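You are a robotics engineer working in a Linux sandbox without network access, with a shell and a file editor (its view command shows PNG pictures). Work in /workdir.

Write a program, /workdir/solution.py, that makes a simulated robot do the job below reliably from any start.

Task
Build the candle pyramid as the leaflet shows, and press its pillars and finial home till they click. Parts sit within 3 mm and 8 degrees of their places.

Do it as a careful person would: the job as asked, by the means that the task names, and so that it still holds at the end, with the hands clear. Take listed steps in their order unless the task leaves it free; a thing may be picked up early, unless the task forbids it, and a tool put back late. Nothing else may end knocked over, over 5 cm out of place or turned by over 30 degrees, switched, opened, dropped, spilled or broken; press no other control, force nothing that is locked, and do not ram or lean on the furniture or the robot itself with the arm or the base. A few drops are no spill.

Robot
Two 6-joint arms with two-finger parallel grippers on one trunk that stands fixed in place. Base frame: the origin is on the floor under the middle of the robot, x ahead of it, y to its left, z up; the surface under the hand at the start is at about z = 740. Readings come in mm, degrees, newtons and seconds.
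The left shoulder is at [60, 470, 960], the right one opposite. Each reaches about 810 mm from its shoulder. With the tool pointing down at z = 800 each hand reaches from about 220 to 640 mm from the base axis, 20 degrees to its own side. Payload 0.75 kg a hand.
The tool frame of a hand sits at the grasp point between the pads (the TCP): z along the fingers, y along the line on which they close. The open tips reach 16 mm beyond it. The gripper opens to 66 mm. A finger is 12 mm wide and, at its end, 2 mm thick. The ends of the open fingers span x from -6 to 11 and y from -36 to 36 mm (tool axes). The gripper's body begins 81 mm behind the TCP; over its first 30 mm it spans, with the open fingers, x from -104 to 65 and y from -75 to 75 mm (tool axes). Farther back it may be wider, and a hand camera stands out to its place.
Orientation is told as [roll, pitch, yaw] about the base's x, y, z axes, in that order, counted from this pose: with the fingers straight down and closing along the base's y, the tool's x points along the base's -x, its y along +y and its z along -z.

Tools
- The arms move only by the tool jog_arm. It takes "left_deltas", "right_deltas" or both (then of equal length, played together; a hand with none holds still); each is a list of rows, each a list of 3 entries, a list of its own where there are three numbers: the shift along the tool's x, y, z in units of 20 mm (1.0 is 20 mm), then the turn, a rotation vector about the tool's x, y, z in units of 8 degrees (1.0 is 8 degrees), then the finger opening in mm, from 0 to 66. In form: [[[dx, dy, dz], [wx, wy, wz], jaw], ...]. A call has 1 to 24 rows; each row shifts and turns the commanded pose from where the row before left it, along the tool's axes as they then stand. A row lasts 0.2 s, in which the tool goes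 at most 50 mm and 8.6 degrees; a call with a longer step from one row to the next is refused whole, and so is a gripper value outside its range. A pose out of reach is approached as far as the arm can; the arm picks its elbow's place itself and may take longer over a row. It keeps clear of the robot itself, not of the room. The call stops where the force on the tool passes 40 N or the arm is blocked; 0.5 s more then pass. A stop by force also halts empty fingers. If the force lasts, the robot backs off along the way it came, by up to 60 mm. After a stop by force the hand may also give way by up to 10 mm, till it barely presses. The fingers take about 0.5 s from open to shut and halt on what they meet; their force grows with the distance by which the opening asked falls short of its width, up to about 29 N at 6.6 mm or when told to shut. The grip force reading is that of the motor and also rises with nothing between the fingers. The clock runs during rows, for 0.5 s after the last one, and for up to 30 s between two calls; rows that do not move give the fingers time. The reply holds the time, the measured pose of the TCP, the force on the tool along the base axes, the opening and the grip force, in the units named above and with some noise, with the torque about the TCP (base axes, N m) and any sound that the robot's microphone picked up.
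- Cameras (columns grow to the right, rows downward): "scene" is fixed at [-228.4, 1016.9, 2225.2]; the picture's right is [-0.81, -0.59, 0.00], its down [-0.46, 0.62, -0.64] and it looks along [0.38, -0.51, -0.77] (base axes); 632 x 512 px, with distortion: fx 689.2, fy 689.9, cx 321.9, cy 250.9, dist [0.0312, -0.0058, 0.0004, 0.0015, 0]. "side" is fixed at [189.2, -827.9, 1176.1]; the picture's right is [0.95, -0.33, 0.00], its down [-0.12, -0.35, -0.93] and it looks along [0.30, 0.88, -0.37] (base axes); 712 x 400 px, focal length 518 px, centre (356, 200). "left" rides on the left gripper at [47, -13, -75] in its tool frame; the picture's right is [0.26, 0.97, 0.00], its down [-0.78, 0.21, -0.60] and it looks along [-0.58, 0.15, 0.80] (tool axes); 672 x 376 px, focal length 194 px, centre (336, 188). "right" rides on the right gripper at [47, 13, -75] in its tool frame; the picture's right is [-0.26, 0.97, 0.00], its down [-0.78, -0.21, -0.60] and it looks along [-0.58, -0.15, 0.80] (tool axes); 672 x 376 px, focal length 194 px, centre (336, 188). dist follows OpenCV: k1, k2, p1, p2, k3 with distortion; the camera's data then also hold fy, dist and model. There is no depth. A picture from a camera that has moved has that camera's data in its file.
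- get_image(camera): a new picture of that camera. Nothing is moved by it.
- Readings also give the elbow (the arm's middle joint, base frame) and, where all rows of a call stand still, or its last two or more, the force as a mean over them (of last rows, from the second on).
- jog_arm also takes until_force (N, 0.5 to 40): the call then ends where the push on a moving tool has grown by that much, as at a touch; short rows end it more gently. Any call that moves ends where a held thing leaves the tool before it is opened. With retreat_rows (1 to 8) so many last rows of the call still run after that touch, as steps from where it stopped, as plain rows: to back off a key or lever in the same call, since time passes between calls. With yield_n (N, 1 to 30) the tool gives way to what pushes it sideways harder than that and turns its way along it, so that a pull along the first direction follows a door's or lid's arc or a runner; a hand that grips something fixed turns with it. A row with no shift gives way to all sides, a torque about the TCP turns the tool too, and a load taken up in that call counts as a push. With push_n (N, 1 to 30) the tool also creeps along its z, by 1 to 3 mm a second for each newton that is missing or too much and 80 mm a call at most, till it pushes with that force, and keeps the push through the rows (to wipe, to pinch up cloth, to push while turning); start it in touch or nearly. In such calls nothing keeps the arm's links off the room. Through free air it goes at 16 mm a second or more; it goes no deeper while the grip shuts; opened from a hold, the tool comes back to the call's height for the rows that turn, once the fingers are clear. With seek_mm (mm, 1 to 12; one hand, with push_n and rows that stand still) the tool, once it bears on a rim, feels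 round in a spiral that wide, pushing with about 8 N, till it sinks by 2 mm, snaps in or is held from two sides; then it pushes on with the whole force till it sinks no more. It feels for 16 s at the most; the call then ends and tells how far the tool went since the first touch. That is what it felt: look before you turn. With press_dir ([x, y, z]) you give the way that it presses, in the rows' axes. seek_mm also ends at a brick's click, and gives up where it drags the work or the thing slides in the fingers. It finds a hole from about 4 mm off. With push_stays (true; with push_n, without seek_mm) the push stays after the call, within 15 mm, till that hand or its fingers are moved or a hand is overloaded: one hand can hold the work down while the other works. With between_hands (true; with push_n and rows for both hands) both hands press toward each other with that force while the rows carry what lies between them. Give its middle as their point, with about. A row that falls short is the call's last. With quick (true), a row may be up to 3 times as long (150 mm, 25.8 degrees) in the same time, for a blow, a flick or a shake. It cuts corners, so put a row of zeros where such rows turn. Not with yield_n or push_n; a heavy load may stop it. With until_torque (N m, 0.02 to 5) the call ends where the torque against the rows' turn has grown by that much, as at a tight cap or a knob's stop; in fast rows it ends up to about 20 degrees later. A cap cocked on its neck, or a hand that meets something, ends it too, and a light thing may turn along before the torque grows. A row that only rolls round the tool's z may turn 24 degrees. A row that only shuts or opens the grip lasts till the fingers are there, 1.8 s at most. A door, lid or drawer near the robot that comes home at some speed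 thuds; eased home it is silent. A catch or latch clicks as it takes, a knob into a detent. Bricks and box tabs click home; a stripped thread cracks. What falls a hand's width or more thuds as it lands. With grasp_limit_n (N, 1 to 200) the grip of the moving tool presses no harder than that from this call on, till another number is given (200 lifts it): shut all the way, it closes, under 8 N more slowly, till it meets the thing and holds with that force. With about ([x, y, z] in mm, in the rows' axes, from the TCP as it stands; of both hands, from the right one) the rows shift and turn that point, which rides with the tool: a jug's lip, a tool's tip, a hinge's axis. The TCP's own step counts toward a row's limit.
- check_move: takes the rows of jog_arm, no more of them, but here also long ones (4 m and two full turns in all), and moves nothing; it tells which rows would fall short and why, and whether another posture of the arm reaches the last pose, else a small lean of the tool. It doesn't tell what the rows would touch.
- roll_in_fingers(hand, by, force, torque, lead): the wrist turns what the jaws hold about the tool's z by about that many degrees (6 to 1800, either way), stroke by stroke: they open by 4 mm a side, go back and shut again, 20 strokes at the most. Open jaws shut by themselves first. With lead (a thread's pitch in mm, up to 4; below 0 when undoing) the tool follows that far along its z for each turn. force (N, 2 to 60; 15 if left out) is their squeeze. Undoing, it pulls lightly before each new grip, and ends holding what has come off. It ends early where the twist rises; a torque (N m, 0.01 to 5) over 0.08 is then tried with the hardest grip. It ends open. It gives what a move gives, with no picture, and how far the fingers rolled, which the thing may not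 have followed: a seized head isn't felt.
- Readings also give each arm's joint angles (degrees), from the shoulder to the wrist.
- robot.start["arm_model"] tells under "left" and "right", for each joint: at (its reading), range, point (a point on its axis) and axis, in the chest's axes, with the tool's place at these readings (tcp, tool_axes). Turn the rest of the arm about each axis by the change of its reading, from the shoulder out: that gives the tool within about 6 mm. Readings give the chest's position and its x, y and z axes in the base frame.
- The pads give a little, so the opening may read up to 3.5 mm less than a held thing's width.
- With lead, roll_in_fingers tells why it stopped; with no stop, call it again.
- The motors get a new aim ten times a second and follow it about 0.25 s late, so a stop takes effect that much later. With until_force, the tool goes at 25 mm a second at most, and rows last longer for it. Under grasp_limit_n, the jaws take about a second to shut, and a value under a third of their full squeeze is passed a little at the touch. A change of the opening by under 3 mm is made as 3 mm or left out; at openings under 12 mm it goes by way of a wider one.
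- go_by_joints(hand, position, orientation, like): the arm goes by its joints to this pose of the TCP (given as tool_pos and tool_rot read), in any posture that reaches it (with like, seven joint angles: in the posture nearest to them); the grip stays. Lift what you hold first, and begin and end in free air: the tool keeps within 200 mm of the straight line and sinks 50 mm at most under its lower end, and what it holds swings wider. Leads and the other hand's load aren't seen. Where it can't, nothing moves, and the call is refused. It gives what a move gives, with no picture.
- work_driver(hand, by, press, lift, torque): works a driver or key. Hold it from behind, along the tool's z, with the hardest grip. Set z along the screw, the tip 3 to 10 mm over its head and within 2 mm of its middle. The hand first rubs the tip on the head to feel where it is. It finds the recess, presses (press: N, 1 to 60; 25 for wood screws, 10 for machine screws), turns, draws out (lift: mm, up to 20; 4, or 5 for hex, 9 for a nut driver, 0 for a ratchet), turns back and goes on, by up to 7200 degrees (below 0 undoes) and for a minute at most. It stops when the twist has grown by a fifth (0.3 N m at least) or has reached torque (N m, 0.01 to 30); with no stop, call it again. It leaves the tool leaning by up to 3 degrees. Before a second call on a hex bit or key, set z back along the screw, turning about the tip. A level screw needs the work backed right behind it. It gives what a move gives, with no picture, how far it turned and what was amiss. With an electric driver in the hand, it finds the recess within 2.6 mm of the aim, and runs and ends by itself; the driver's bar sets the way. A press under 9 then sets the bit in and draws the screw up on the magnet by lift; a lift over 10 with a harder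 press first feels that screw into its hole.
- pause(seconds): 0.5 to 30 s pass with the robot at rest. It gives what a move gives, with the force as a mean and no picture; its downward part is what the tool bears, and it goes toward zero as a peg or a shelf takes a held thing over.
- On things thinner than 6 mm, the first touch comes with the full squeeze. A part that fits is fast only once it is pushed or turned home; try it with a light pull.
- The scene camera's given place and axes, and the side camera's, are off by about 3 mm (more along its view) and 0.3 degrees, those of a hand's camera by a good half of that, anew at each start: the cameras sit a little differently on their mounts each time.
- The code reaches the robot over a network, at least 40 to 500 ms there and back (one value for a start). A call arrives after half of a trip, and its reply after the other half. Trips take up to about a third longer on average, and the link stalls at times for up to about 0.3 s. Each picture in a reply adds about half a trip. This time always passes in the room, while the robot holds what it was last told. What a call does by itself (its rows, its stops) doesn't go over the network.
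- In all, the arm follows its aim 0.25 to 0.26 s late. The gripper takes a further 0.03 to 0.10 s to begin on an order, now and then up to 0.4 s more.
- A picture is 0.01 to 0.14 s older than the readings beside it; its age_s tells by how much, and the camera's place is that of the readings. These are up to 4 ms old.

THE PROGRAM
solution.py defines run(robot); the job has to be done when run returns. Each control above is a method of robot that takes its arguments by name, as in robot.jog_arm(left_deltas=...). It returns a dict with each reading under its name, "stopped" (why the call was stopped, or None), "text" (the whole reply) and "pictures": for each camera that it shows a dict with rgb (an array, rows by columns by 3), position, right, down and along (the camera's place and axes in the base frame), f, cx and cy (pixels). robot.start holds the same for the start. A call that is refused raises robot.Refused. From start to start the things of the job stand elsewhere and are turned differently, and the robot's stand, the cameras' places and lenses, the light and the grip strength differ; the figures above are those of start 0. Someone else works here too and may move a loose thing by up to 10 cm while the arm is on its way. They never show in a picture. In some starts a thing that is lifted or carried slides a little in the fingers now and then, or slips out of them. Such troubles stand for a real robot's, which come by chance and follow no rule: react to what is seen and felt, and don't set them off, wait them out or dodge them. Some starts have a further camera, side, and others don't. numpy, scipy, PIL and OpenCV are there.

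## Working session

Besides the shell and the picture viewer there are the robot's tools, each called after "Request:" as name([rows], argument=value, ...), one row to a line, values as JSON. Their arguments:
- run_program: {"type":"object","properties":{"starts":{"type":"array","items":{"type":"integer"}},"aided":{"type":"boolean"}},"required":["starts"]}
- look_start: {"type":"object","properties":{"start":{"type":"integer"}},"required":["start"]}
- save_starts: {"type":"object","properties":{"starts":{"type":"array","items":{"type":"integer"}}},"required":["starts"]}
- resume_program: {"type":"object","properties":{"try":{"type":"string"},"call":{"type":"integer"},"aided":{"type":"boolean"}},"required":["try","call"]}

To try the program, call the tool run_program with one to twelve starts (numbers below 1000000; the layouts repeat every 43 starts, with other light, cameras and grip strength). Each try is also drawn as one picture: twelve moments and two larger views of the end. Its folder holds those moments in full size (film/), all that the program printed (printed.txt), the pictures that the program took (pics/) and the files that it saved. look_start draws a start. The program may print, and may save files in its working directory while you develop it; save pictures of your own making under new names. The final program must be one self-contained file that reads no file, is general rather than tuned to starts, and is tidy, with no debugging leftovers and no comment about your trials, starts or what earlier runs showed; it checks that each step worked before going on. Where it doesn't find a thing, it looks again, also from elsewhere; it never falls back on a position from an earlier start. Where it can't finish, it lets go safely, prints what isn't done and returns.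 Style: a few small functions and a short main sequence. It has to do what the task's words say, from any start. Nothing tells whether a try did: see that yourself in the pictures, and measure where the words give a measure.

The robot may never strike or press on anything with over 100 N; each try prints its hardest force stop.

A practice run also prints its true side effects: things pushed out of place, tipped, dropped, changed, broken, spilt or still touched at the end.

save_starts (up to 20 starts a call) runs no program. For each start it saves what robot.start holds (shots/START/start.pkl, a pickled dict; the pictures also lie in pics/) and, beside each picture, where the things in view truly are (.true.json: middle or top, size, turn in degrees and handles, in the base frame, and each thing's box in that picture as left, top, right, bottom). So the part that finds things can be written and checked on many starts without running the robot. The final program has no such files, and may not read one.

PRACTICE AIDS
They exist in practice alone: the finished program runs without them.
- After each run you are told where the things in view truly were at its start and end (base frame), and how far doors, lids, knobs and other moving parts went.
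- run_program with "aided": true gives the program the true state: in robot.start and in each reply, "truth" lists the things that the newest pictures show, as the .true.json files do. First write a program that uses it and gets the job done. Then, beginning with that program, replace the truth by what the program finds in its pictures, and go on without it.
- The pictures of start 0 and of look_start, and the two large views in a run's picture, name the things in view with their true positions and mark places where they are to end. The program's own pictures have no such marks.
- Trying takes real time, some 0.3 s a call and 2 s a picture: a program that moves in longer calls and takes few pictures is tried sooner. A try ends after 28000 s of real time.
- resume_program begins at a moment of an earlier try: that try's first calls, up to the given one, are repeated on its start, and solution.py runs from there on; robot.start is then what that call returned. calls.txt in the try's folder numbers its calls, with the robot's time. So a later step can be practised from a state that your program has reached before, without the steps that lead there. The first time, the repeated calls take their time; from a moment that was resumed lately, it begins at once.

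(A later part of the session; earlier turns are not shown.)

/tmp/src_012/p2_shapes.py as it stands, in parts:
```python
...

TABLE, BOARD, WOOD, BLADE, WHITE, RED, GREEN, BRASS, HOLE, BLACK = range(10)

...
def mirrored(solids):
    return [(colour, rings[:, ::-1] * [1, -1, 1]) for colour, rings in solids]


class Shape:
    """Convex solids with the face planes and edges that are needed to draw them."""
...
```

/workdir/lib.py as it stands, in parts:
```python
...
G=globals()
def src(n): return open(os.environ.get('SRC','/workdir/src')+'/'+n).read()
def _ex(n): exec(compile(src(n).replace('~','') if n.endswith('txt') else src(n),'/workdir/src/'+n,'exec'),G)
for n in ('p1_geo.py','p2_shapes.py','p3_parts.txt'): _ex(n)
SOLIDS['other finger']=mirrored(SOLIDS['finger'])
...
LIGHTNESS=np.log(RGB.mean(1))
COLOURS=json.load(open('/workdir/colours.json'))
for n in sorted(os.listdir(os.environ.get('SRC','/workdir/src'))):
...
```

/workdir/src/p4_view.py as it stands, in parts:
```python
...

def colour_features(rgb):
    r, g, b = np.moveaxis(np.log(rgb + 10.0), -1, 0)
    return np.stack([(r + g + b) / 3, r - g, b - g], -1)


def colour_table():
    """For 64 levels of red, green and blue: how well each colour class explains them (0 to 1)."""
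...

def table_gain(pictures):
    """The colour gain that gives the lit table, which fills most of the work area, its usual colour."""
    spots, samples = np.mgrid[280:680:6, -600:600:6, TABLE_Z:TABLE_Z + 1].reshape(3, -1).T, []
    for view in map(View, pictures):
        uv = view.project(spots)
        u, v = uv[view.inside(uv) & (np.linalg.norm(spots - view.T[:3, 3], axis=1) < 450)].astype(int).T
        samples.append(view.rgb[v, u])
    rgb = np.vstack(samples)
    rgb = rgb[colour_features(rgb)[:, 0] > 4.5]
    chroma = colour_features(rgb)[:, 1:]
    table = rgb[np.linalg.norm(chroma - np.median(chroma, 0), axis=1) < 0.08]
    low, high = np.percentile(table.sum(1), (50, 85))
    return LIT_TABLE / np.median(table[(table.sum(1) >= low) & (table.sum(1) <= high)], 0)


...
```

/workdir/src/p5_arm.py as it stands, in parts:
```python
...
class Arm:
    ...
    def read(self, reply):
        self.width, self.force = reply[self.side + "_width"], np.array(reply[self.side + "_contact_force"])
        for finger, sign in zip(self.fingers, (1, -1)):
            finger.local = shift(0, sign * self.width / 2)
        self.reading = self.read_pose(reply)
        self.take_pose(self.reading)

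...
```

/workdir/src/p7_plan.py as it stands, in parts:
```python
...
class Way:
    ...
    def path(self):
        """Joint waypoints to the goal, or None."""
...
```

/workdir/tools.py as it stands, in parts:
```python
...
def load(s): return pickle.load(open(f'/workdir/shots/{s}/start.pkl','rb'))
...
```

```bash
cd /workdir && cat src/p8_shop.py
```

```text
# ---------------------------------------------------------------- the workshop

LOOSE_KINDS = ["base", "turntable", "hub"] + ["vane"] * 6 + ["fir", "toadstool", "snowman", "finial"]
ON_STANDS = {
    "right board": [("candle", shift(*at)) for at in CANDLE_STANDS] + [("pillar", shift(*at)) for at in PILLAR_STANDS]
    + [("spindle", shift(*SPINDLE_STAND))],
    "left board": [("yoke", shift(0, 0, 8))],
}
SURVEY = [(370, 155, 945, -15, -10), (330, 165, 945, -30, 0), (500, 240, 945, -100, -35),
          (550, 430, 950, -105, -20), (385, 570, 945, -90, 25), (315, 550, 945, -65, 50)]
PARKED = (300, 500, 990, -20, 10)
FLAT = (10, 10, 0.05, 0.02, 0.02, 3)
ROUGHLY = (2.5, 2.5, 1, 3, 3, 3)
NUDGE = (5, 5, 2, 8, 8, 8)
SEEN, BORNE_OUT, WELL_BORNE_OUT = 18, 0.27, 0.42


def own_side(arm, x, y, z, heading, tilt):
    """The tool pose that is given for the left arm, mirrored for the right one."""
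    sign = 1 if arm.side == "left" else -1
    return tool_pose(x, sign * y, z, sign * heading, tilt)


def laid_flat(T):
    return shift(*T[:2, 3], TABLE_Z) @ turn("z", bearing(T[:3, 0]))


def pooled(scores, bodies):
    """How many edge points of these bodies a view should show, and the share that it bears out."""
    counts, shares = np.array([scores.get(body, (0, 0.0)) for body in bodies]).T
    return counts.sum(), counts @ shares / max(counts.sum(), 1)


@contextlib.contextmanager
def turned_by(body, angle):
    before = body.local
    body.local = before @ turn("z", angle)
    try:
        yield
    finally:
        body.local = before


class Workshop:
    """The two arms, and what is known of the things on the table."""

    def __init__(self, robot):
        self.belief = Belief()
        self.arms = [Arm(robot, side, self.belief) for side in ("right", "left")]
        self.things, self.missing, self.outline = [], [], None

    @property
    def bodies(self):
        """The things whose places are known."""
        return [body for body in self.things if not any(link in self.missing for link in body.lineage())]

    def all(self, kind):
        return [body for body in self.things if body.kind == kind]

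    def one(self, kind):
        return self.all(kind)[0]

    def obstacles(self, *without):
        """All known things but these, and what sits on them."""
        return Obstacles([body for body in self.bodies if not any(link in without for link in body.lineage())])

    def settle(self, body, parent, T, sigma, frame=None):
        """Take a thing to be at this pose, on this parent."""
        self.belief.attach(body, parent, T, sigma, frame)
        if body in self.missing:
            self.missing.remove(body)
        if body not in self.things:
            self.things.append(body)
        return body

    def lose(self, body):
        body.local, body.parent, body.seat, body.clicked = body.T, None, None, False
        if body not in self.missing:
            self.missing.append(body)

    def travel(self, arm, T, opening=None):
        """Move a hand to a pose round the known things, after the other one has got out of the way."""
        for other in self.arms:
            if other is not arm and abs(other.tool.T[1, 3]) < 420:
                self.go(other, own_side(other, *PARKED))
        if opening is not None:
            arm.opening = opening
        self.go(arm, T)

    def go(self, arm, T):
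        goal = arm.joints_for(T)
        path = Way(arm, goal, self.obstacles(arm.held)).path()
        if path is None:
            raise Trouble("no free way")
        arm.follow(path)

    def fit(self, view, wanted):
        """Correct the belief by a view of these bodies; returns how well it shows each of them."""
        arm, bodies = view.arm, self.bodies + view.arm.fingers
        refine(self.belief, view, arm.camera, bodies, wanted)
        return matches(view, bodies, wanted)

    def look(self, arm):
        """Take a picture and correct the belief by the things that are where they were thought to be."""
        view = arm.view(arm.picture(), arm.q)
        wanted = [body for body in self.bodies if body.kind != "leaflet"
                  and np.linalg.norm(body.middle - view.T[:3, 3]) < 300 + body.shape.radius] + arm.fingers
        saved = self.belief.save()
        view.scores = self.fit(view, wanted)
        doubted = [body for body, (count, share) in view.scores.items() if count >= SEEN and share < BORNE_OUT]
        if doubted:
            self.belief.restore(saved)
            self.fit(view, [body for body in wanted if body not in doubted])
            view.scores = matches(view, self.bodies + arm.fingers, wanted)
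        dev_look(self, arm, view, doubted)  #dev
        return view

    def family(self, body):
        """A body and all that it carries."""
        return [other for other in self.bodies if body in other.lineage()] or [body]

    def confirm(self, view, body, sigma, frame=None):
        """Whether a view doesn't speak against a body, if need be after letting it have moved within these spreads."""
        count, share = pooled(view.scores, self.family(body))
        if count < SEEN or share > WELL_BORNE_OUT:
            return True
        return self.try_moved(view, body, np.eye(4), sigma, frame) or share > BORNE_OUT

    def try_moved(self, view, body, change, sigma, frame=None):
        """Take a body to have moved by about this change, if the view then fits clearly better."""
        family = self.family(body)
        saved, before = self.belief.save(), pooled(view.scores, family)[1]
        body.local = body.local @ change
        self.belief.loosen(body, sigma, frame)
        scores = self.fit(view, family)
        count, share = pooled(scores, family)
        log("moved?", body.kind, count, round(before, 2), "->", round(share, 2), "YES" * int(share > max(before + 0.04, 0.31) + 4 / (count + 1)), step_between(saved[1][self.belief.nodes.index(body)]["local"], body.local))  #dev
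        if share > max(before + 0.04, 0.31) + 4 / (count + 1):
            view.scores.update(scores)
            return True
        self.belief.restore(saved)
        view.T = view.arm.camera.T
        return False

    def follow_spin(self, view, body):
        """Find out whether the turntable or the hub has spun."""
        family, bodies = self.family(body), self.bodies + view.arm.fingers

        def shown(yaw):
            with turned_by(body, yaw):
                return pooled(matches(view, bodies, family, 2.0), family)[1]
        count, share = pooled(view.scores, family)
        if count >= SEEN and share < 0.55:
            most = PERIODS[body.kind] // 2 if len(family) == 1 else 180 if share < BORNE_OUT else 60
            yaw = max(range(-most, most + 1, 5), key=shown)
            if yaw:
                self.try_moved(view, body, turn("z", yaw), (0.3, 0.3, 0.1, 0.5, 0.5, 3))

    def track(self, view, body):
        """Whether a view bears out a body, after allowing for it and what carries it to have shifted or turned."""
        root = body.lineage()[-1]
        steady = root.kind not in SUPPORTS or self.confirm(view, root, np.multiply(FLAT, 0.7))
        for link in body.lineage():
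            if link.kind in ("turntable", "hub"):
                self.follow_spin(view, link)
        if body.kind in SUPPORTS or pooled(view.scores, self.family(body))[0] < SEEN:
            return steady
        return self.confirm(view, body, np.multiply(NUDGE, 0.5 if body.parent else 1), shift(*body.middle))

    def turn_round(self, view, body):
        """Whether a view shows a loose thing to lie the other way round; if so, it is taken to lie that way."""
        if body.parent or body.kind not in TWINS:
            return False
        others, views = [other for other in self.bodies if other is not body], self.placed([view])
        same, score = best_fit(body.kind, [body.T], views, others)
        found, score = better_twin(same, score, views, others, 0.25)
        if found is same or score < GOOD_FIT:
            return False
        self.settle(body, None, found.T, ROUGHLY, shift(*found.middle))
        return True

    def look_at(self, point, distance, arms=None):
        """Views of a point from several sides, each as soon as it is taken."""
        for arm in arms or [min(self.arms, key=lambda arm: np.linalg.norm(arm.stand.T[:3, 3] - point))]:
            for swing, tilt in ((-45, 5), (0, -15), (45, 5)):
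                T = tool_pose(0, 0, 0, bearing(point - arm.stand.T[:3, 3]) + swing, tilt)
                stops = [shift(*point - T[:3, :3] @ [-0.7 * way, 0, 0.7 * way] + UP * rise) @ T
                         for way, rise in ((distance, 0), (distance, 50), (1.5 * distance, 0), (distance, 110))]
                obstacles = self.obstacles(arm.held)
                stop = next((T for T in stops if strain(arm.joints_for(T)) < 3 and hand_clearance(arm, T, obstacles) > 20), None)
                if stop is not None:
                    with contextlib.suppress(Trouble):
                        self.travel(arm, stop, None if arm.held else 66)
                        yield self.look(arm)

    def look_again(self, body):
        """Look from several sides where a thing last was; if it is gone, search the table round there."""
        x, y = np.clip(body.middle[:2], (280, -520), (620, 520))
        root, views = body.lineage()[-1], []
        for view in self.look_at(np.array([x, y, TABLE_Z if body in self.missing else body.middle[2]]), 200):
            views.append(view)
            if view.scores.get(body, (0,))[0] >= SEEN and self.track(view, body):
                return
        if views:
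            self.lose(body if any(pooled(view.scores, self.family(root))[1] > 0.2 for view in views) else root)
            self.search(views, (x - 200, x + 200, y - 200, y + 200))

    def find_missing(self):
        """Search all over the table for the missing things; returns whether none is left missing."""
        for distance in (200, 140):
            if self.missing:
                spots = [(x, y, TABLE_Z) for y in (-400, -150, 150, 400) for x in (350, 560)]
                self.search([view for spot in spots for view in self.look_at(np.array(spot), distance)])
        return not self.missing

    def survey(self, offset):
        """Look over the table with both hands, calibrate the arms and find the things."""
        self.things = [Body(kind, np.eye(4)) for kind in LOOSE_KINDS]
        self.missing = list(self.things)
        right, left = self.arms
        left.follow([left.joints_for(own_side(left, 330, 260, 1000, -30, 0))])
        views = []
        for arm in self.arms:
            shots = []
            for stop in SURVEY:
                arm.follow([arm.joints_for(own_side(arm, *np.add(stop, offset)))])
                shots.append((arm.picture(), arm.q))
            arm.gain = table_gain([picture for picture, _ in shots])
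            views += [arm.view(*shot) for shot in shots]
        for arm in self.arms:
            self.find_board(arm, [view for view in views if view.arm is arm])
        self.outline = Sweep(self.placed(views), self.bodies, (100, 900, -900, 900), 1).table_outline()
        self.search([view for view in views if view.arm is left], (200, 800, -300, 340), ["base"])
        for view in views[::-1]:
            own = self.one(view.arm.side + " board")
            self.refit(view, [body for body in self.bodies if own not in body.lineage()])
        self.find_leaflet(self.placed(views))
        self.find_standing_vanes(views)
        self.search(views)

    def refit(self, view, wanted):
        """Correct the belief by an earlier view."""
        now = view.arm.q
        view.arm.assume(view.q)
        scores = self.fit(view, wanted)
        view.arm.assume(now)
        return scores

    @staticmethod
    def placed(views):
        return [view.arm.place(view) for view in views]

    def find_board(self, arm, views):
        """Find the board on an arm's side, and calibrate the arm on it."""
        kind = arm.side + " board"
        area = (200, 780, 0, 640) if arm.side == "left" else (200, 780, -660, 0)
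        board = Body(kind, np.eye(4))
        for body in [board] + [Body(part, at, board) for part, at in ON_STANDS[kind]]:
            self.settle(body, body.parent, body.T, (0.4, 0.4, 0.1, 0.7, 0.7, 0.5))
        saved = self.belief.save()
        for T in Sweep(views, [], area, 3).guesses(kind, 4):
            self.belief.restore(saved)
            self.settle(board, None, T, np.multiply(FLAT, (2, 2, 1, 1, 1, 1.7)))
            scores = [pooled(self.refit(view, self.family(board) + arm.fingers), self.family(board)) for view in views]
            log(kind, [round(share, 2) for _, share in scores])  #dev
            if np.median([share for _, share in scores]) > 0.33:
                return
        self.belief.restore(saved)
        raise Trouble(f"the {kind} isn't in sight")

    def find_leaflet(self, views):
        guesses = Sweep(views, self.bodies, (520, 920, -350, 400)).guesses("leaflet", 2)
        leaflet = best_fit("leaflet", guesses, views, self.bodies)[0]
        self.things.append(leaflet)

    def find_standing_vanes(self, views):
        board = self.one("left board")
        for vane, stand in zip(self.all("vane"), VANE_STANDS):
            found, score = best_fit("vane", [board.T @ stand], views, self.bodies)
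            log("stand", round(score, 2), step_between(np.eye(4), inverse(board.T @ stand) @ found.T))  #dev
            if score > GOOD_FIT and np.abs(step_between(board.T @ stand, found.T)).max() < 8:
                self.settle(vane, board, board.T @ stand, (1, 0.5, 1.2, 2, 2, 2))

    def on_table(self, xy, margin):
        """Whether places lie on the table, in front of the leaflet."""
        free = depth_inside(self.outline, xy) > margin
        for leaflet in self.all("leaflet"):
            x, y = np.moveaxis((xy - leaflet.T[:2, 3]) @ leaflet.T[:2, :2], -1, 0)
            free &= (x < -margin) | (np.abs(y) > 215 + margin)
        return free

    def search(self, views, area=SEARCH_AREA, kinds=None):
        """Look for the missing things in these views."""
        sweep = Sweep(self.placed(views), self.bodies, area)
        for body in [body for body in self.missing if kinds is None or body.kind in kinds]:
            sweep.allowed = self.on_table(sweep.xy, 80 if body.kind == "base" else 0)
            found = sweep.locate(body.kind, views, self.bodies)
            log("found", body.kind, found and found.middle.round(), found and found.T[2, :3].round(2))  #dev
            if found and body.kind in SUPPORTS:
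                flipped = found.T[:3, 0] @ body.T[:3, 0] < 0
                self.settle(body, None, laid_flat(found.T) @ turn("z", 180 * flipped), FLAT)
            elif found:
                self.settle(body, None, found.T, ROUGHLY, shift(*found.middle))
```

```bash
cd /workdir && sed -n 1,260p src/p9_skills.py
```

```text
# ---------------------------------------------------------------- picking and placing

IN_HAND = (0.8, 0.3, 0.8, 1.2, 2.5, 1.2)
SLIP = (4, 0.4, 6, 3, 12, 3)
PLAY = {"base": (1.2, 1.2, 0, 0, 0, 0.8), "turntable": (0.2, 0.2, 0.1, 0.5, 0.5, 7), "pillar": (0, 0, 0, 0.3, 0.3, 0),
        "yoke": (0.6, 0.6, 0.1, 0.3, 0.3, 0.3), "hub": (0.3, 0.3, 0.1, 1, 1, 7)}
EMPTY = 1.5
PECKS = [(0, 0), (0, 0), (1, 0), (-1, 0), (0, 1), (0, -1), (2, 0), (-2, 0)]
PRESS_FORCES = (8, 14, 20, 25, 30, 34)


def close_in(shop, plan, part):
    """Bring the open fingers round a part under the camera's eye."""
    arm, grip = plan.arm, plan.grip
    shop.travel(arm, exits(part.T @ grip.T)[0], grip.opening)
    for distance in (16, 0):
        view = shop.look(arm)
        log("  near", part.kind, view.scores.get(part), step_between(arm.tool.T, part.T @ grip.T))  #dev
        if distance and shop.turn_round(view, part):
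            raise Trouble("it lies the other way round")
        if not shop.track(view, part):
            raise Trouble("it isn't where it was", part)
        arm.grip = grip
        arm.slide(part.T @ grip.T @ shift(0, 0, -distance))
    for allowed in (1.6, 2.2):
        if np.linalg.norm(apply(inverse(arm.tool.T), (part.T @ grip.T)[:3, 3]) * (0.8, 1.2, 0.7)) > allowed:
            arm.slide(part.T @ grip.T)
    log("  close", step_between(np.eye(4), inverse(arm.tool.T) @ part.T @ grip.T))  #dev


def back_off(arm):
    """Open the fingers and draw them back."""
    arm.set_opening(arm.grip.opening)
    arm.held = arm.grip = None
    arm.slide(exits(arm.tool.T)[0])


def pick(shop, plan, part):
    """Grip a part and lift it."""
    arm, grip, stand, rest = plan.arm, plan.grip, part.parent, part.local
    close_in(shop, plan, part)
    arm.set_opening(0)
    log("  width", arm.width, arm.grip.width)  #dev
    if arm.width < EMPTY or abs(arm.width + 1 - grip.width) > 3.5 * grip.play:
        raise Trouble("the grip missed")
    start, pads = arm.tool.T, arm.tool.T @ grip.pads
    aside = (inverse(pads) @ part.T @ grip.T @ grip.pads)[1, 3]
    lift = max(LIFT, ENTRY[part.kind] + 10) if shop.one("base") in part.lineage()[1:] else LIFT
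    T = shift(*-aside * pads[:3, 1]) @ part.T @ grip.T @ inverse(grip.held)
    shop.settle(part, arm.tool, T, np.multiply(IN_HAND, grip.play), pads)
    arm.held, part.seat = part, None
    arm.slide(shift(0, 0, lift) @ start, 90, free=False)
    view = watch(shop, arm)
    if stand and not shop.track(view, stand) and pooled(view.scores, shop.family(stand))[1] < 0.12:
        arm.slide(start, 40, free=False)
        shop.settle(part, stand, stand.T @ rest, np.multiply(NUDGE, 0.3))
        arm.held = None
        raise Trouble("its stand came along", part)


def give_up_hold(arm, reason):
    """Stop the step; the held part has to be laid down and gripped anew."""
    arm.grip = arm.grip.but(rough=True)
    raise Trouble(reason)


def watch(shop, arm, target=None):
    """Look at the held part and at what it is going onto; follow it if it has slid in the fingers."""
    part, pads = arm.held, arm.tool.T @ arm.grip.pads
    shop.belief.loosen(part, np.multiply(IN_HAND, 0.2), pads)
    before = part.local  #dev
    view = shop.look(arm)
    if arm.width < EMPTY:
        raise Trouble("it slipped out of the fingers")
    if not shop.confirm(view, part, SLIP, pads) and not find_in_hand(shop, view) and target:
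        give_up_hold(arm, "it has shifted in the fingers")
    if target and target.kind == "hub" and view.scores.get(target, (0,))[0] < 2 * SEEN:
        give_up_hold(arm, "it hides the hub")
    log("  held", view.scores.get(part), step_between(before @ shift(*part.shape.middle), part.local @ shift(*part.shape.middle)), arm.width, view.scores.get(target))  #dev
    if target and not shop.track(view, target):
        raise Trouble(f"the {target.kind} isn't where it was", target)
    return view


def find_in_hand(shop, view):
    """Find a held part again that has slid or swung far in the fingers."""
    arm, part = view.arm, view.arm.held
    pads = arm.tool.T @ arm.grip.pads
    swings = [turn("y", angle) for angle in (0, 20, -20, 45, -45)] + [turn("x", angle) for angle in (20, -20)]
    for drop, swing in itertools.product((0, 8, 16), swings):
        T = shift(0, 0, -drop) @ pads @ swing @ inverse(pads) @ part.T
        if shop.try_moved(view, part, inverse(part.T) @ T, SLIP, pads):
            return True
    return False


def carry(shop, arm, places, target):
    """Bring the held part over the place that suits the hold best; returns its index and the part's turn there."""
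    part = arm.held
    height = ENTRY[part.kind] + HOVER if target else LIFT
    visits = Visits(arm, arm.grip.but(T=inverse(part.local)), part, equal_poses(part, places), height)
    end = visits.best(shop.obstacles(part))[1]
    if end is None:
        return None
    k = min(range(len(places)), key=lambda k: np.linalg.norm(places[k][:3, 3] - end[:3, 3]))
    log("  carry", k, arm.joints_for(end @ inverse(part.local)).round())  #dev
    shop.travel(arm, end @ shift(0, 0, height) @ inverse(part.local))
    watch(shop, arm, target)
    return k, inverse(places[k]) @ end


def thread(shop, arm, target, place, mouth, last):
    """Get the held part into the mouth of a hole that lies this high over its place, in light pecks.

    A peck goes down in stages, each with the lag that shows a block. Through the last mouth it goes to the bottom.
    """
    part, felt = arm.held, 0.0
    stages = [(4, 2.6), (8.5, 3.5)] if mouth > 12 else [(4, 2.6)]
    stages += [(mouth + 2.5, 8 if part.kind in PRESS_GRIPS else 6)] * last

    def move(aim, speed=80, free=False):
        """Move the part's foot to this offset from the mouth; returns by how much it misses that."""
        goal = shift(*aim) @ place() @ shift(0, 0, mouth)
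        arm.slide(goal @ inverse(part.local), speed, free)
        log("  at", aim, step_between(goal, part.T), arm.force)  #dev
        return part.T[:3, 3] - goal[:3, 3]
    for ahead, across in PECKS:
        sight = unit((part.T[:3, 3] - arm.camera.T[:3, 3]) * [1, 1, 0])
        aim = (ahead - 0.5 * felt) * sight + across * np.cross(UP, sight) + felt * UP
        for tries, height in enumerate((7, 3.5, 3, 2.6, 2.6, 2.6)):
            miss = move(aim + UP * height, free=height + mouth > ENTRY[part.kind])
            if tries < 2:
                watch(shop, arm, target)
                miss = (part.T - place() @ shift(0, 0, mouth))[:3, 3] - aim
            if tries and np.linalg.norm(miss[:2]) < 0.45 + 0.1 * tries:
                break
        if all(move(aim - UP * depth, 40)[2] < lag for depth, lag in stages):
            return
        felt = float(np.clip((part.T - place())[2, 3] - mouth - 0.3, 0, 3.5))
        log("  BLOCKED", part.kind, (ahead, across), round((part.T - place())[2, 3] - mouth, 1))  #dev
        unsettle(shop)
    give_up_hold(arm, "it doesn't go in")


def let_go(shop, arm):
    """Leave the held part where it is taken to be; returns whether it is then seen there."""
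    part, arm.held = arm.held, None
    back_off(arm)
    view = shop.look(arm)
    seen = shop.track(view, part)
    log("  left", view.scores.get(part), seen)  #dev
    return seen


def unsettle(shop):
    """Allow for the pyramid having been moved a little by a touch."""
    for body in shop.family(shop.one("base")):
        shop.belief.loosen(body, PLAY.get(body.kind, np.zeros(6)))


def holder(shop, part):
    return next((arm for arm in shop.arms if arm.held is part), None)


def set_down(shop, part, places):
    """Take a part to one of some places on the table."""
    if not holder(shop, part):
        plan = plan_transfer(shop.arms, part, places, shop.obstacles(part))
        if not plan.arm:
            raise Trouble("no grip would do")
        pick(shop, plan, part)
    arm = holder(shop, part)
    chosen = carry(shop, arm, places, None)
    if not chosen:
        raise Trouble("there is no place to put it down")
    place = places[chosen[0]] @ chosen[1]
    arm.slide(shift(0, 0, 6) @ place @ inverse(part.local), 80)
    arm.slide(shift(0, 0, -3) @ place @ inverse(part.local), 40, free=False)
    if part.kind in SUPPORTS:
        shop.settle(part, None, laid_flat(part.T), np.multiply(FLAT, 0.3))
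    else:
        shop.settle(part, None, part.T, (1, 1, 1, 3, 3, 3), shift(*part.middle))
    if not let_go(shop, arm):
        raise Trouble("it didn't stay where it was put", part)


def resting_places(shop, part):
    """Poses in which a part could be put down, well clear of the other things."""
    xy = np.mgrid[300:620:20, -480:481:20].reshape(2, -1).T
    others = np.vstack([apply(body.T, body.shape.skin(8)[0]) for body in shop.bodies if body is not part])
    room = cKDTree(others[others[:, 2] > BOARD_Z + 1, :2]).query(xy)[0] - part.shape.radius
    ways = 0.9 * part.shape.radius * (np.array(list(np.ndindex(3, 3))) - 1)
    floors = [floor_heights(shop.bodies, xy + way) for way in ways]
    room[(np.ptp(floors, axis=0) > 0) | (floors[4] > BOARD_Z) | ~shop.on_table(xy, part.shape.radius + 15)] = -1
    worth = np.minimum(room, 50) + np.minimum(np.linalg.norm(xy - shop.one("base").T[:2, 3], axis=1), 260) / 3
    worth -= np.linalg.norm(xy - part.middle[:2], axis=1) / 15 + np.abs(xy[:, 0] - 420) / 10
    places = []
    for _ in range(3):
        k = np.where(room > 4, worth, -np.inf).argmax()
        places += [shift(*xy[k], floors[4][k]) @ T for T in resting_poses(part.kind, 45) if room[k] > 4]
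        room[np.linalg.norm(xy - xy[k], axis=1) < 90] = -1
    return [T for T in places if (T[2, 2] < 0.99 or part.kind in ("turntable", "hub", "yoke"))
            and (T[2, 1] < 0 or part.kind != "vane")]


def lay_handier(shop, part, seats):
    """Lay a part down so that it can better be taken to a seat; returns whether there was such a way."""
    obstacles, places = shop.obstacles(part), resting_places(shop, part)
    costs = np.array([plan_transfer(shop.arms, Body(part.kind, T), seats, obstacles).cost for T in places])
    handy = [T for T, cost in zip(places, costs) if cost < min(costs.min() + 1.5, AWKWARD)]
    for options in (handy, places) if handy else ():
        plan = plan_transfer(shop.arms, part, options, obstacles, GRIPS[part.kind] + ROUGH_GRIPS.get(part.kind, []))
        log("  handier", len(options), "of", len(places), costs.min().round(1), round(plan.cost, 2), plan.arm and plan.grip.width)  #dev
        if plan.cost < (AWKWARD + 2 if options is handy else np.inf):
            pick(shop, plan, part)
            set_down(shop, part, options)
            return True
    return False


# ---------------------------------------------------------------- the pyramid

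AWKWARD, TRIES = 7.0, 8
SEAT = 15.8
YOKE_TOP = TABLE_Z + SEAT + 124
SEATS = {
    "turntable": ("base", [shift(0, 0, SEAT)]),
    "fir": ("turntable", [shift(0, 0, PLATE) @ FIGURE_SOCKETS[0]]),
    "toadstool": ("turntable", [shift(0, 0, PLATE) @ FIGURE_SOCKETS[1]]),
    "snowman": ("turntable", [shift(0, 0, PLATE) @ FIGURE_SOCKETS[2]]),
    "candle": ("base", [shift(*at, SEAT) for at in CUPS]),
    "pillar": ("base", [shift(*at, SEAT) for at in PILLAR_SOCKETS]),
    "yoke": ("base", [shift(0, 0, SEAT + 114)]),
    "spindle": ("turntable", [shift(0, 0, PLATE)]),
    "hub": ("spindle", [shift(0, 0, 121.7)]),
    "vane": ("hub", [shift(0, 0, 19) @ slot for slot in SLOTS]),
    "finial": ("hub", [shift(0, 0, 19)]),
}


def seat_pose(shop, kind, k):
    """Where a part of this kind belongs, as the things that hold it now stand."""
    parent, seats = SEATS[kind]
    T = shop.one(parent).T @ seats[k]
    if kind == "yoke":
        a, b = (apply(pillar.T, UP * 114) for pillar in sorted(shop.all("pillar"), key=lambda pillar: pillar.seat))
        return shift(*(a + b) / 2) @ turn("z", bearing(a - b))
    if kind == "spindle":
        axis = apply(shop.one("yoke").T, UP * 5) - T[:3, 3]
        return pose(T[:3, 3], Rotation.align_vectors([axis], [T[:3, 2]])[0].as_matrix() @ T[:3, :3])
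    return T


def free_seats(shop, kind):
    return [k for k in range(len(SEATS[kind][1])) if all(part.seat != k for part in shop.all(kind))]


def sits(shop, part, k):
    """Whether a part is where it belongs."""
    x, y, z = apply(inverse(seat_pose(shop, part.kind, k)), part.T[:3, 3])
```

```bash
cd /workdir && sed -n 261,520p src/p9_skills.py; cat /tmp/mock.py; cat /tmp/t19.py; cat rec.py
```

```text
    tilt = angle_between(seat_pose(shop, part.kind, k)[:3, 2], part.T[:3, 2])
    log("SITS", part.kind, np.array([x, y, z, tilt]))  #dev
    return math.hypot(x, y) < 2.5 and z < (5 if part.kind in PRESS_GRIPS else 2.5) and tilt < 6.5


def best_plan(shop, parts):
    """The part that is best taken to a free seat next, and the plan for it."""
    seats = [seat_pose(shop, parts[0].kind, k) for k in free_seats(shop, parts[0].kind)]
    plans = [(part, plan_transfer(shop.arms, part, seats, shop.obstacles(part))) for part in parts]
    return min(plans, key=lambda option: option[1].cost)


def turn_rotor(shop, parts):
    """Turn the rotor so that one of these vanes can be put in; returns whether there was such a way."""
    hub = shop.one("hub")
    vanes = [vane for vane in shop.all("vane") if vane.seat is not None]
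    for angle in (30, -30, 60, -60, 90, -90, 120, -120) if vanes else ():
        with turned_by(hub, angle):
            if best_plan(shop, parts)[1].cost > AWKWARD:
                continue
        step = float(np.clip(angle, -60, 60))
        spin = hub.T @ turn("z", step) @ inverse(hub.T)
        plans = [(vane, plan_transfer(shop.arms, vane, [spin @ vane.T], shop.obstacles(*vanes), ROOT_GRIPS))
                 for vane in vanes]
        vane, plan = min(plans, key=lambda option: option[1].cost)
        log("  rotor", angle, plan.cost)  #dev
        if plan.arm:
            close_in(shop, plan, vane)
            arm = plan.arm
            arm.set_opening(plan.grip.width + 4)
            arc = [hub.T @ turn("z", share * step) @ vane.local @ plan.grip.T for share in np.linspace(0, 1, 9)[1:]]
            arm.follow([arm.joints_for(T) for T in arc], 40, free=False)
            hub.local = hub.local @ turn("z", step)
            unsettle(shop)
            back_off(arm)
            shop.track(shop.look(arm), hub)
            return True
    return False


def take_next(shop, parts):
    """Pick up one of these like parts, or else make one handier to take; returns whether there was a way."""
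    kind = parts[0].kind
    part, plan = best_plan(shop, parts)
    log("PLAN", kind, plan.arm and plan.arm.side, round(plan.cost, 2), *([(plan.grip.T @ plan.grip.pads)[:3, 3], plan.grip.T[:3, 2], plan.arm.joints_for(part.T @ plan.grip.T).round()] if plan.arm else []))  #dev
    if plan.cost > AWKWARD:
        seats = [seat_pose(shop, kind, k) for k in free_seats(shop, kind)]
        if (kind == "vane" and turn_rotor(shop, parts)) or any(lay_handier(shop, other, seats) for other in parts):
            return True
    if plan.arm:
        pick(shop, plan, part)
    return plan.arm is not None


def put_in(shop, arm):
    """Put the held part into a free seat, or else lay it down."""
    part, entry = arm.held, ENTRY[arm.held.kind]
    target, free = shop.one(SEATS[part.kind][0]), free_seats(shop, part.kind)
    chosen = not arm.grip.rough and carry(shop, arm, [seat_pose(shop, part.kind, k) for k in free], target)
    if not chosen:
        return set_down(shop, part, resting_places(shop, part))
    k, spin, clicks = free[chosen[0]], chosen[1], arm.clicks

    def place():
        return seat_pose(shop, part.kind, k) @ spin
    if part.kind == "spindle":
        thread(shop, arm, shop.one("yoke"), place, entry, last=False)
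    thread(shop, arm, target, place, 19.5 if part.kind == "spindle" else entry, last=True)
    part.clicked = arm.clicks > clicks
    proud = 1.5 * (part.kind in PRESS_GRIPS and not part.clicked)
    lean = 0.4 if part.kind in ("spindle", "yoke") else 1.5
    shop.settle(part, shop.one("yoke") if part.kind == "spindle" else target, place() @ shift(0, 0, proud),
                (0.4, 0.4, 1 + proud / 2, lean, lean, lean), place() @ shift(0, 0, entry))
    unsettle(shop)
    if not let_go(shop, arm):
        raise Trouble("it didn't stay in its place", part)
    if not sits(shop, part, k):
        raise Trouble("it doesn't sit right")
    part.seat = k


def fit_part(shop, parts):
    """Put one of these like parts into its place, unless it is there already."""
    if not any(arm.held for arm in shop.arms):
        for part, k in itertools.product(parts, free_seats(shop, parts[0].kind)):
            if shop.one("base") in part.lineage() and sits(shop, part, k):
                part.seat = k
                return
        lying = [part for part in parts if part.T[2, 2] < 0.9]
        if not any(take_next(shop, some) for some in (lying, [part for part in parts if part not in lying]) if some):
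            raise Trouble("no grip would do")
    for arm in shop.arms:
        if arm.held:
            put_in(shop, arm)


def press_home(shop, part):
    """Press a pillar or the finial down till it clicks."""
    plan = plan_transfer(shop.arms, part, [part.T], shop.obstacles(part), PRESS_GRIPS[part.kind])
    log("PRESS", part.kind, plan.arm and plan.arm.side, round(plan.cost, 2), *([plan.grip.T[:3, 2], plan.arm.joints_for(part.T @ plan.grip.T).round()] if plan.arm else []))  #dev
    if not plan.arm:
        raise Trouble("no grip would do")
    arm, clicks = plan.arm, plan.arm.clicks
    close_in(shop, plan, part)
    arm.set_opening(0 if part.kind == "pillar" else 5)
    log("  width", arm.width)  #dev
    if arm.width < EMPTY:
        raise Trouble("the grip missed")
    try:
        arm.push_down(PRESS_FORCES, 9)
    finally:
        part.clicked = arm.clicks > clicks
        shop.belief.loosen(part, (0.4, 0.4, 2, 1, 1, 0))
        unsettle(shop)
    back_off(arm)
    shop.track(shop.look(arm), part)
    sits(shop, part, part.seat)  #dev
    if not part.clicked:
        raise Trouble("it didn't click")


def base_spot(shop):
    """A place for the base that both arms reach well, and that is clear of the other things."""
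    xy = np.mgrid[330:600:6, -120:140:6].reshape(2, -1).T
    xy = xy[shop.on_table(xy, 102)]
    cost = sum((np.maximum(np.linalg.norm(xy - SHOULDERS[side][:2], axis=1) - easy, 0) / 50) ** 2
               for side, easy in (("left", 520), ("right", 560)))
    for body in shop.bodies:
        if body.kind != "base":
            gap = cKDTree(apply(body.T, body.shape.skin(8)[0])[:, :2]).query(xy)[0] - 98
            cost += np.where(gap < 8, 100, 0 if body.kind in SUPPORTS else np.maximum(60 - gap, 0) / 20)
    return xy[cost.argmin()]


def place_base(shop, base):
    """Stand the base where both arms can build on it."""
    spot = base_spot(shop)
    if holder(shop, base) or np.linalg.norm(base.T[:2, 3] - spot) > 15 or abs(bearing(base.T[:3, 0]) % 180 - 135) > 25:
        set_down(shop, base, [shift(*spot, TABLE_Z) @ turn("z", yaw) for yaw in (-45, -33, -57)])
    base.seat = 0


def next_step(shop):
    """The first step of the leaflet that isn't done: its name, a function and what that works on."""
    base = shop.one("base")
    if base.seat is None and len(shop.family(base)) == 1:
        return "the base", place_base, base
    for kind in SEATS:
        if kind in DEV.get("skip", ()):  #dev
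            continue  #dev
        loose = [part for part in shop.all(kind) if part.seat is None]
        for part in shop.all(kind):
            if kind in PRESS_GRIPS and part.seat is not None and not part.clicked:
                return f"the click of {kind} {len(shop.all(kind)) - len(loose)}", press_home, part
        if loose:
            return f"{kind} {len(shop.all(kind)) - len(loose) + 1}", fit_part, loose
    return None


def recover(shop, suspect):
    """Get the hands clear after some trouble, and look for what may have got lost."""
    suspects = [suspect] if suspect else []
    for arm in shop.arms:
        with contextlib.suppress(Trouble):
            if arm.held and arm.width < EMPTY:
                suspects.append(arm.held)
                shop.lose(arm.held)
                arm.held = None
            if arm.held:
                threaded = arm.held.kind == "spindle" and np.linalg.norm((arm.held.T - shop.one("base").T)[:2, 3]) < 20
                arm.slide(shift(0, 0, max(25, threaded * (YOKE_TOP + 12 - arm.held.T[2, 3]))) @ arm.tool.T, 80, free=False)
            elif arm.grip:
                back_off(arm)
    for body in suspects:
        shop.look_again(body)


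def build(shop):
    """Work through the leaflet; returns the name of the step that couldn't be done, if any."""
    tries = collections.Counter()
    while step := next_step(shop):
        name, action, subject = step
        tries[name] += 1
        dev_step(shop, name)  #dev
        if tries[name] > TRIES or not shop.find_missing():
            return name
        try:
            action(shop, subject)
        except Trouble as trouble:
            log("TROUBLE", name, trouble)  #dev
            recover(shop, trouble.suspect)
    return None


def inspect(shop):
    """Look at the pyramid from all round; returns the parts that aren't seen in their places."""
    parts = [body for body in shop.things if body.kind in SEATS and body.seat is not None]
    shares = collections.defaultdict(list)
    for view in shop.look_at(shop.one("base").T[:3, 3] + UP * 110, 210, shop.arms):
        for kind in ("turntable", "hub"):
            shop.track(view, shop.one(kind))
        for part, (count, share) in matches(view, shop.bodies + view.arm.fingers, parts).items():
            shares[part] += [share] if count >= SEEN else []
    log("INSPECT", [(part.kind, np.round(shares[part], 2)) for part in parts])  #dev
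    return [part for part in parts if max(shares[part], default=1) < BORNE_OUT or not sits(shop, part, part.seat)]


def mend(shop):
    """Put back small parts that have come out of place; returns what is still amiss, if anything."""
    amiss = inspect(shop)
    if amiss and all(part.kind in ("fir", "toadstool", "snowman", "candle", "vane") for part in amiss):
        for part in amiss:
            part.seat = None
            shop.look_again(part)
        if undone := build(shop):
            return undone
        amiss = inspect(shop)
    return ", ".join(f"the seat of a {part.kind}" for part in amiss)


def clear_hands(shop):
    """Lay down what is still held, and take the hands away."""
    for arm in shop.arms:
        with contextlib.suppress(Trouble):
            if arm.held:
                set_down(shop, arm.held, resting_places(shop, arm.held))
        with contextlib.suppress(Trouble):
            if arm.grip:
                back_off(arm)
        with contextlib.suppress(Trouble):
            shop.go(arm, own_side(arm, *PARKED))


def find_things(shop):
    """Survey the table, if need be again from elsewhere; returns whether that worked."""
    for offset in ((0, 0, 0, 0, 0), (-20, 30, 30, 10, 5)):
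        with contextlib.suppress(Trouble):
            shop.survey(offset)
            return shop.find_missing()
    return False


def run(robot):
    shop = Workshop(robot)
    undone = build(shop) or mend(shop) if find_things(shop) else "finding all the parts"
    clear_hands(shop)
    print(f"Not done: {undone}, and what comes after." if undone else "The pyramid is built.")
from t14 import *
class Mock:
    """kinematic robot: follows its command exactly"""
    def __init__(s,shop):
        s.shop=shop;s.cmd={a.side:joint_frames(a.aim)[-1] for a in shop.arms};s.t=0;s.calls=0;s.pushing=False;s.head=0
    def jog_arm(s,**k):
        a=[a for a in s.shop.arms if a.side+'_deltas' in k][0];h=a.side
        q=a.q
        for d,w,o in k[h+'_deltas']:
            assert np.linalg.norm(d)<=2.5 and np.linalg.norm(w)*8<=8.6,(d,w)
            s.cmd[h]=s.cmd[h]@nudged(np.eye(4),np.r_[np.array(d)*20,np.array(w)*8]);s.t+=.2
            u=joint_solution(s.cmd[h]);mid,half=friction_band(u-friction_band(u)[0]);q=np.clip(q,u-mid-half,u-mid+half)
        s.t+=.8;s.calls+=1
        if s.pushing: q=a.q
        T=shift(*SHOULDERS[h])@joint_frames(q)[-1]
        return {h+'_tool_pos':T[:3,3],h+'_tool_rot':Rotation.from_matrix(T[:3,:3]*[-1,1,-1]).as_euler('xyz',degrees=True),h+'_width':o if o else a.grip.width-1,h+'_contact_force':[0,0,0],'stopped':None,'text':'heard: snap' if s.pushing else ''}
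    Refused=KeyboardInterrupt
class SC(dict):
    def get(s,k,d=None): return (100,.6)
class V: scores=SC()
def mockshop(s):
    shop=pickle.load(open(f'/tmp/shop{s}.pkl','rb'));M=Mock(shop)
    for a in shop.arms:
        a.robot=M;a.astray=False;a.assume(a.joints_for(own_side(a,*SURVEY[-1])));a.trim*=0;a.aim=a.q+a.lead(a.q,0);M.cmd[a.side]=joint_frames(a.aim)[-1]
    def look(arm): M.t+=.7;return V()
    shop.look=look
    return shop,M
_push=Arm.push_down
def pd(a,*x): a.robot.pushing=True;_push(a,*x);a.robot.pushing=False
Arm.push_down=pd
_lg=lib.let_go
def lg2(shop,arm):
    part=arm.held;r=_lg(shop,arm)
    if part.parent is None and part.kind!='base': part.local=shift(0,0,3)@part.local
    return r
lib.G['let_go']=lg2
Workshop.turn_round=lambda *a:False
def scatter(shop,seed,n):
    """new random poses for the finial, hub and n loose vanes"""
    rng=np.random.default_rng(seed);board=shop.one('left board');V_=shop.all('vane')
    for v,st in zip(V_,VANE_STANDS): shop.settle(v,board,board.T@st,(1,.5,.3,2,2,2))
    loose=[V_[i] for i in rng.choice(6,n,replace=False)]+[shop.one('finial')]
    for b in loose: shop.lose(b)
    for b in loose:
        ob=Obstacles([x for x in shop.bodies if x.kind!='left board'])
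        while 1:
            P=[T for T in resting_poses(b.kind) if T[2,2]<.9];xy=apply(board.T,[rng.uniform(-215,90),rng.uniform(-130,150),0])[:2]
            T=shift(*xy,floor_heights(shop.bodies,xy[None])[0])@P[rng.integers(len(P))]
            if ob.distance(b.shape,T)>3 and shop.on_table(xy[None],25)[0] and Obstacles([board]).distance(b.shape,shift(0,0,1)@T)>0: break
        shop.settle(b,None,T,(1,1,1,2,2,2))
if __name__=='__main__':
    keep=sys.argv[2].split(',')
    def lg(*a):
        if a[0].strip() in keep: print('%.1f'%(time.time()-t0),*a)
    lib.G['log']=lg
    for s in eval(sys.argv[1]):
        shop,M=mockshop(s%100)
        if s>=100: scatter(shop,s,s//100%5)
        t0=time.time();r=build(shop);print('==',s,r,'cpu %.0f sim %.0f calls %d'%(time.time()-t0,M.t,M.calls),shop.one('base').T[:2,3],flush=True)
from mock import *
keep=sys.argv[2].split(',')
def lg(*a):
    if a[0].strip() in keep: print('%.1f'%(time.time()-t0),*a)
lib.G["log"]=lg;lib.G["TRIES"]=4
for s in eval(sys.argv[1]):
    shop,M=mockshop(s%100)
    if s>=100: scatter(shop,s,s//100%5)
    t0=time.time();r=build(shop);print('==',s,r,'cpu %.0f sim %.0f calls %d'%(time.time()-t0,M.t,M.calls),shop.one('base').T[:2,3],flush=True)
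import pickle,time,os,sys
class Rec:
    """records every call to log.pk"""
    def __init__(s,robot):
        s.robot=robot;s.start=robot.start;s.Refused=robot.Refused;s.f=open('log.pk','wb');s.n=0;s.t=robot.start.get('t',0);s.t0=time.time();s.put(dict(name='start',reply=dict(robot.start)))
        s.out=open('out.txt','w')
    def put(s,x): pickle.dump(x,s.f);s.f.flush()
    def pr(s,*a): print('[%d %.0f %.0f]'%(s.n,s.t,time.time()-s.t0),*a,file=s.out,flush=True)
    def note(s,**k): s.put(dict(name='note',n=s.n,**k))
    def __getattr__(s,name):
        def call(**k):
            try: r=getattr(s.robot,name)(**k)
            except s.Refused as e:
                s.pr('REFUSED',name,e);s.put(dict(name=name,args=k,refused=str(e)));raise
            s.n+=1;s.t=r.get('t',s.t);s.put(dict(name=name,args=k,reply=dict(r),n=s.n))
            x=[l for l in r['text'].split('\n') if not l.startswith(('left_','right_','chest','t:','left joints','right joints','stops so far'))]
            if name!='get_image' and (x or r['stopped']): s.pr('>>',r['stopped'],*x)
            return r
        return call
def records(run):
    f=open(f'/workdir/runs/{run}/log.pk','rb')
    while 1:
        try: yield pickle.load(f)
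        except (EOFError,pickle.UnpicklingError): return
```

```bash
cd /tmp && export OMP_NUM_THREADS=1 OPENBLAS_NUM_THREADS=1 && sed -i 's/^Workshop.turn_round=lambda \*a:False/Workshop.turn_round=lambda *a:False\nWorkshop.follow_spin=lambda *a:None/' mock.py && (python3 t19.py "range(1,22)" TROUBLE,rotor,handier > m1.txt 2>&1 &) ; cd /tmp; export OMP_NUM_THREADS=1 OPENBLAS_NUM_THREADS=1; (python3 t19.py "range(22,43)" TROUBLE,rotor,handier > m2.txt 2>&1 &) ; cat > /workdir/build.py <<'EOF'
"""joins src/ into one self-contained file"""
import os,re,json,sys,numpy as np
def src(n): return open('/workdir/src/'+n).read()
HEAD='''"""Builds the candle pyramid.

The two hand cameras compare what they see with solid models of the parts. One Kalman filter holds the poses of
all things and the errors of both arms, so every picture improves both. Grips and paths are planned on the
same models, and each step is checked by sight, by the fingers' opening, by how far a part sinks and by its click.
"""
import collections
import contextlib
import copy
import functools
import itertools
import math
import re

import cv2
import numpy as np
from scipy.spatial import cKDTree
from scipy.spatial.transform import Rotation

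'''
def build(dev=False):
    names='TABLE, BOARD, WOOD, BLADE, WHITE, RED, GREEN, BRASS, HOLE, BLACK'.split(', ')
    C=json.load(open('/workdir/colours.json'))
    def num(x,d): return ('%.*f'%(d,x)).rstrip('0').rstrip('.').replace('-0','0') if abs(x)<0.5*10**-d else ('%.*f'%(d,x)).rstrip('0').rstrip('.')
    def tup(v,d): return '('+', '.join(num(x,d) or '0' for x in v)+')'
    col='# Colour class, mean of colour_features and root of its inverse covariance.\nCOLOURS = [\n'+''.join('    (%s, %s, (%s)),\n'%(names[c],tup(m,3),', '.join(tup(r,2) for r in root)) for c,m,root in C)+']\n'
    RGB=np.array([(150,172,150),(85,45,25),(205,175,105),(205,195,150),(200,195,188),(160,30,25),(25,80,35),(170,120,30),(45,30,15),(22,22,20)],float)
    col+='LIGHTNESS = np.array([%s])\nPIXEL_OFFSET = 0.5\n'%', '.join('%.2f'%x for x in np.log(RGB.mean(1)))
    parts=[src('p1_geo.py'),src('p2_shapes.py'),src('p3_parts.txt').replace('~','').rstrip()+'\nSOLIDS["other finger"] = mirrored(SOLIDS["finger"])\nSHAPES = {kind: Shape(solids) for kind, solids in SOLIDS.items()}\n',src('p3z_nodes.py')]
    v=src('p4_view.py').replace('\n\n\ndef colour_features','\n'+col+'\n\ndef colour_features',1).replace('def table_gain','COLOUR_FIT = colour_table()\n\n\ndef table_gain',1)
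    parts+=[v]+[src(n) for n in sorted(os.listdir('/workdir/src')) if n>'p5' and n.endswith('.py')]
    text=HEAD+'\n\n\n'.join(p.strip('\n') for p in parts)+'\n'
    if not dev: text=''.join(l for l in text.splitlines(True) if not l.rstrip().endswith('#dev'))
    text=re.sub(r'\n{4,}','\n\n\n',text)
    return text
if __name__=='__main__':
    open(sys.argv[1],'w').write(build())
EOF
cd /workdir && python3 build.py /tmp/final.py && wc /tmp/final.py && cd /tmp && python3 -c "
import final,numpy as np,sys
sys.path.insert(0,'/workdir');import lib
print(abs(final.COLOUR_FIT-lib.COLOUR_FIT).max())" && grep -n "^COLOURS" -A45 /tmp/final.py | head -60; awk 'length>130' /tmp/final.py | wc -l
```

```text
  2140  13227 103757 /tmp/final.py
2.9802322e-07
365:COLOURS = [
366-    (TABLE, (4.72, -0.06, -0.22), ((4.4, 0, 0), (1.9, 33.8, 0), (-16.3, 0.5, 17.7))),
367-    (TABLE, (5.18, -0.05, -0.13), ((8.8, 0, 0), (-7.2, 45.1, 0), (-12.7, -7.8, 30))),
368-    (BOARD, (3.35, 0.47, -0.5), ((3.3, 0, 0), (4.4, 8.6, 0), (3.6, 1.2, 7.3))),
369-    (BOARD, (3.98, 0.45, -0.43), ((3.5, 0, 0), (6.6, 21.9, 0), (4.4, 9.4, 14.3))),
370-    (BOARD, (4.3, 0.46, -0.47), ((6.6, 0, 0), (5.8, 23.2, 0), (-0.9, 11.9, 14))),
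371-    (WOOD, (4.21, 0.39, -0.75), ((4.2, 0, 0), (5.4, 15.7, 0), (0.7, 5.3, 7.4))),
372-    (WOOD, (4.83, 0.24, -0.63), ((7, 0, 0), (16.5, 21, 0), (-1.5, 10.3, 8.2))),
373-    (WOOD, (5.23, 0.09, -0.4), ((9.9, 0, 0), (1.9, 37.8, 0), (-6, 7.7, 12.2))),
374-    (BLADE, (4.94, 0.16, -0.5), ((7.7, 0, 0), (14.6, 33, 0), (-7.5, 13.9, 10))),
375-    (BLADE, (5.3, 0.06, -0.26), ((10.2, 0, 0), (0.1, 46.4, 0), (-6.8, 6, 17.9))),
376-    (BLADE, (5.38, 0.04, -0.12), ((10.2, 0, 0), (0.1, 46.4, 0), (-6.8, 6, 17.9))),
377-    (WHITE, (4.5, 0.18, -0.29), ((4.9, 0, 0), (7.1, 18.5, 0), (-8.5, 11.7, 18.6))),
378-    (WHITE, (5.09, 0.08, -0.16), ((8, 0, 0), (10.2, 33.4, 0), (-13.9, 14.9, 15.3))),
379-    (WHITE, (5.38, 0.02, -0.04), ((10.1, 0, 0), (-0.7, 41.3, 0), (-8.4, 6.8, 28.3))),
380-    (RED, (3.48, 0.96, -0.56), ((4.4, 0, 0), (2, 4, 0), (2.7, -2.9, 3.8))),
381-    (RED, (3.87, 1.44, -0.29), ((3.7, 0, 0), (2.7, 4, 0), (-4, -3.3, 13.1))),
382-    (RED, (4.5, 1.07, -0.22), ((7.1, 0, 0), (5.3, 4.3, 0), (-3.5, 14.4, 14.9))),
383-    (GREEN, (3.79, -0.41, -0.7), ((3.3, 0, 0), (0.5, 8.8, 0), (-1.1, -3.3, 9.7))),
384-    (GREEN, (3.87, -0.67, -0.81), ((4.8, 0, 0), (2, 12.5, 0), (1.3, -9.3, 15.9))),
385-    (BRASS, (3.8, 0.51, -1.23), ((3.7, 0, 0), (2.1, 3.3, 0), (-1.2, -0.9, 5))),
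386-    (BRASS, (4.15, 0.41, -1.24), ((4.6, 0, 0), (9, 7.6, 0), (1.4, 1.1, 2.8))),
387-    (BRASS, (4.61, 0.29, -1.15), ((7.4, 0, 0), (13.1, 16.8, 0), (-1.9, 4.2, 2.4))),
388-    (HOLE, (3.49, 0.56, -0.95), ((4, 0, 0), (4.7, 7.8, 0), (2.6, 0.7, 2))),
389-    (HOLE, (4.27, 0.28, -0.68), ((4.1, 0, 0), (13.5, 11.1, 0), (-0.2, 3.4, 3))),
390-    (BLACK, (3.31, 0.11, -0.21), ((3.9, 0, 0), (0.2, 23.2, 0), (4.2, 2.8, 18.2))),
391-    (BLACK, (3.74, 0.1, -0.18), ((2.1, 0, 0), (13, 21.6, 0), (-7.2, 6.5, 18.6))),
392-]
393-LIGHTNESS = np.array([5.06, 3.94, 5.09, 5.21, 5.27, 4.27, 3.84, 4.67, 3.40, 3.06])
394-PIXEL_OFFSET = 0.5
395-
396-
397-def colour_features(rgb):
398-    r, g, b = np.moveaxis(np.log(rgb + 10.0), -1, 0)
399-    return np.stack([(r + g + b) / 3, r - g, b - g], -1)
400-
401-
402-def colour_table():
403-    """For 64 levels of red, green and blue: how well each colour class explains them (0 to 1)."""
404-    features = colour_features(np.moveaxis(np.mgrid[2:256:4, 2:256:4, 2:256:4], 0, -1).reshape(-1, 3))
405-    fit = np.zeros((len(features), BLACK + 1), np.float32)
406-    for colour, mean, root in COLOURS:
407-        z = (features - mean) @ np.array(root)
408-        fit[:, colour] += abs(np.linalg.det(root)) * (1 + (z * z).sum(1) / 6) ** -4.5
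409-    return (fit / (fit.max(1, keepdims=True) + 0.01)) ** 0.7
410-
3
```

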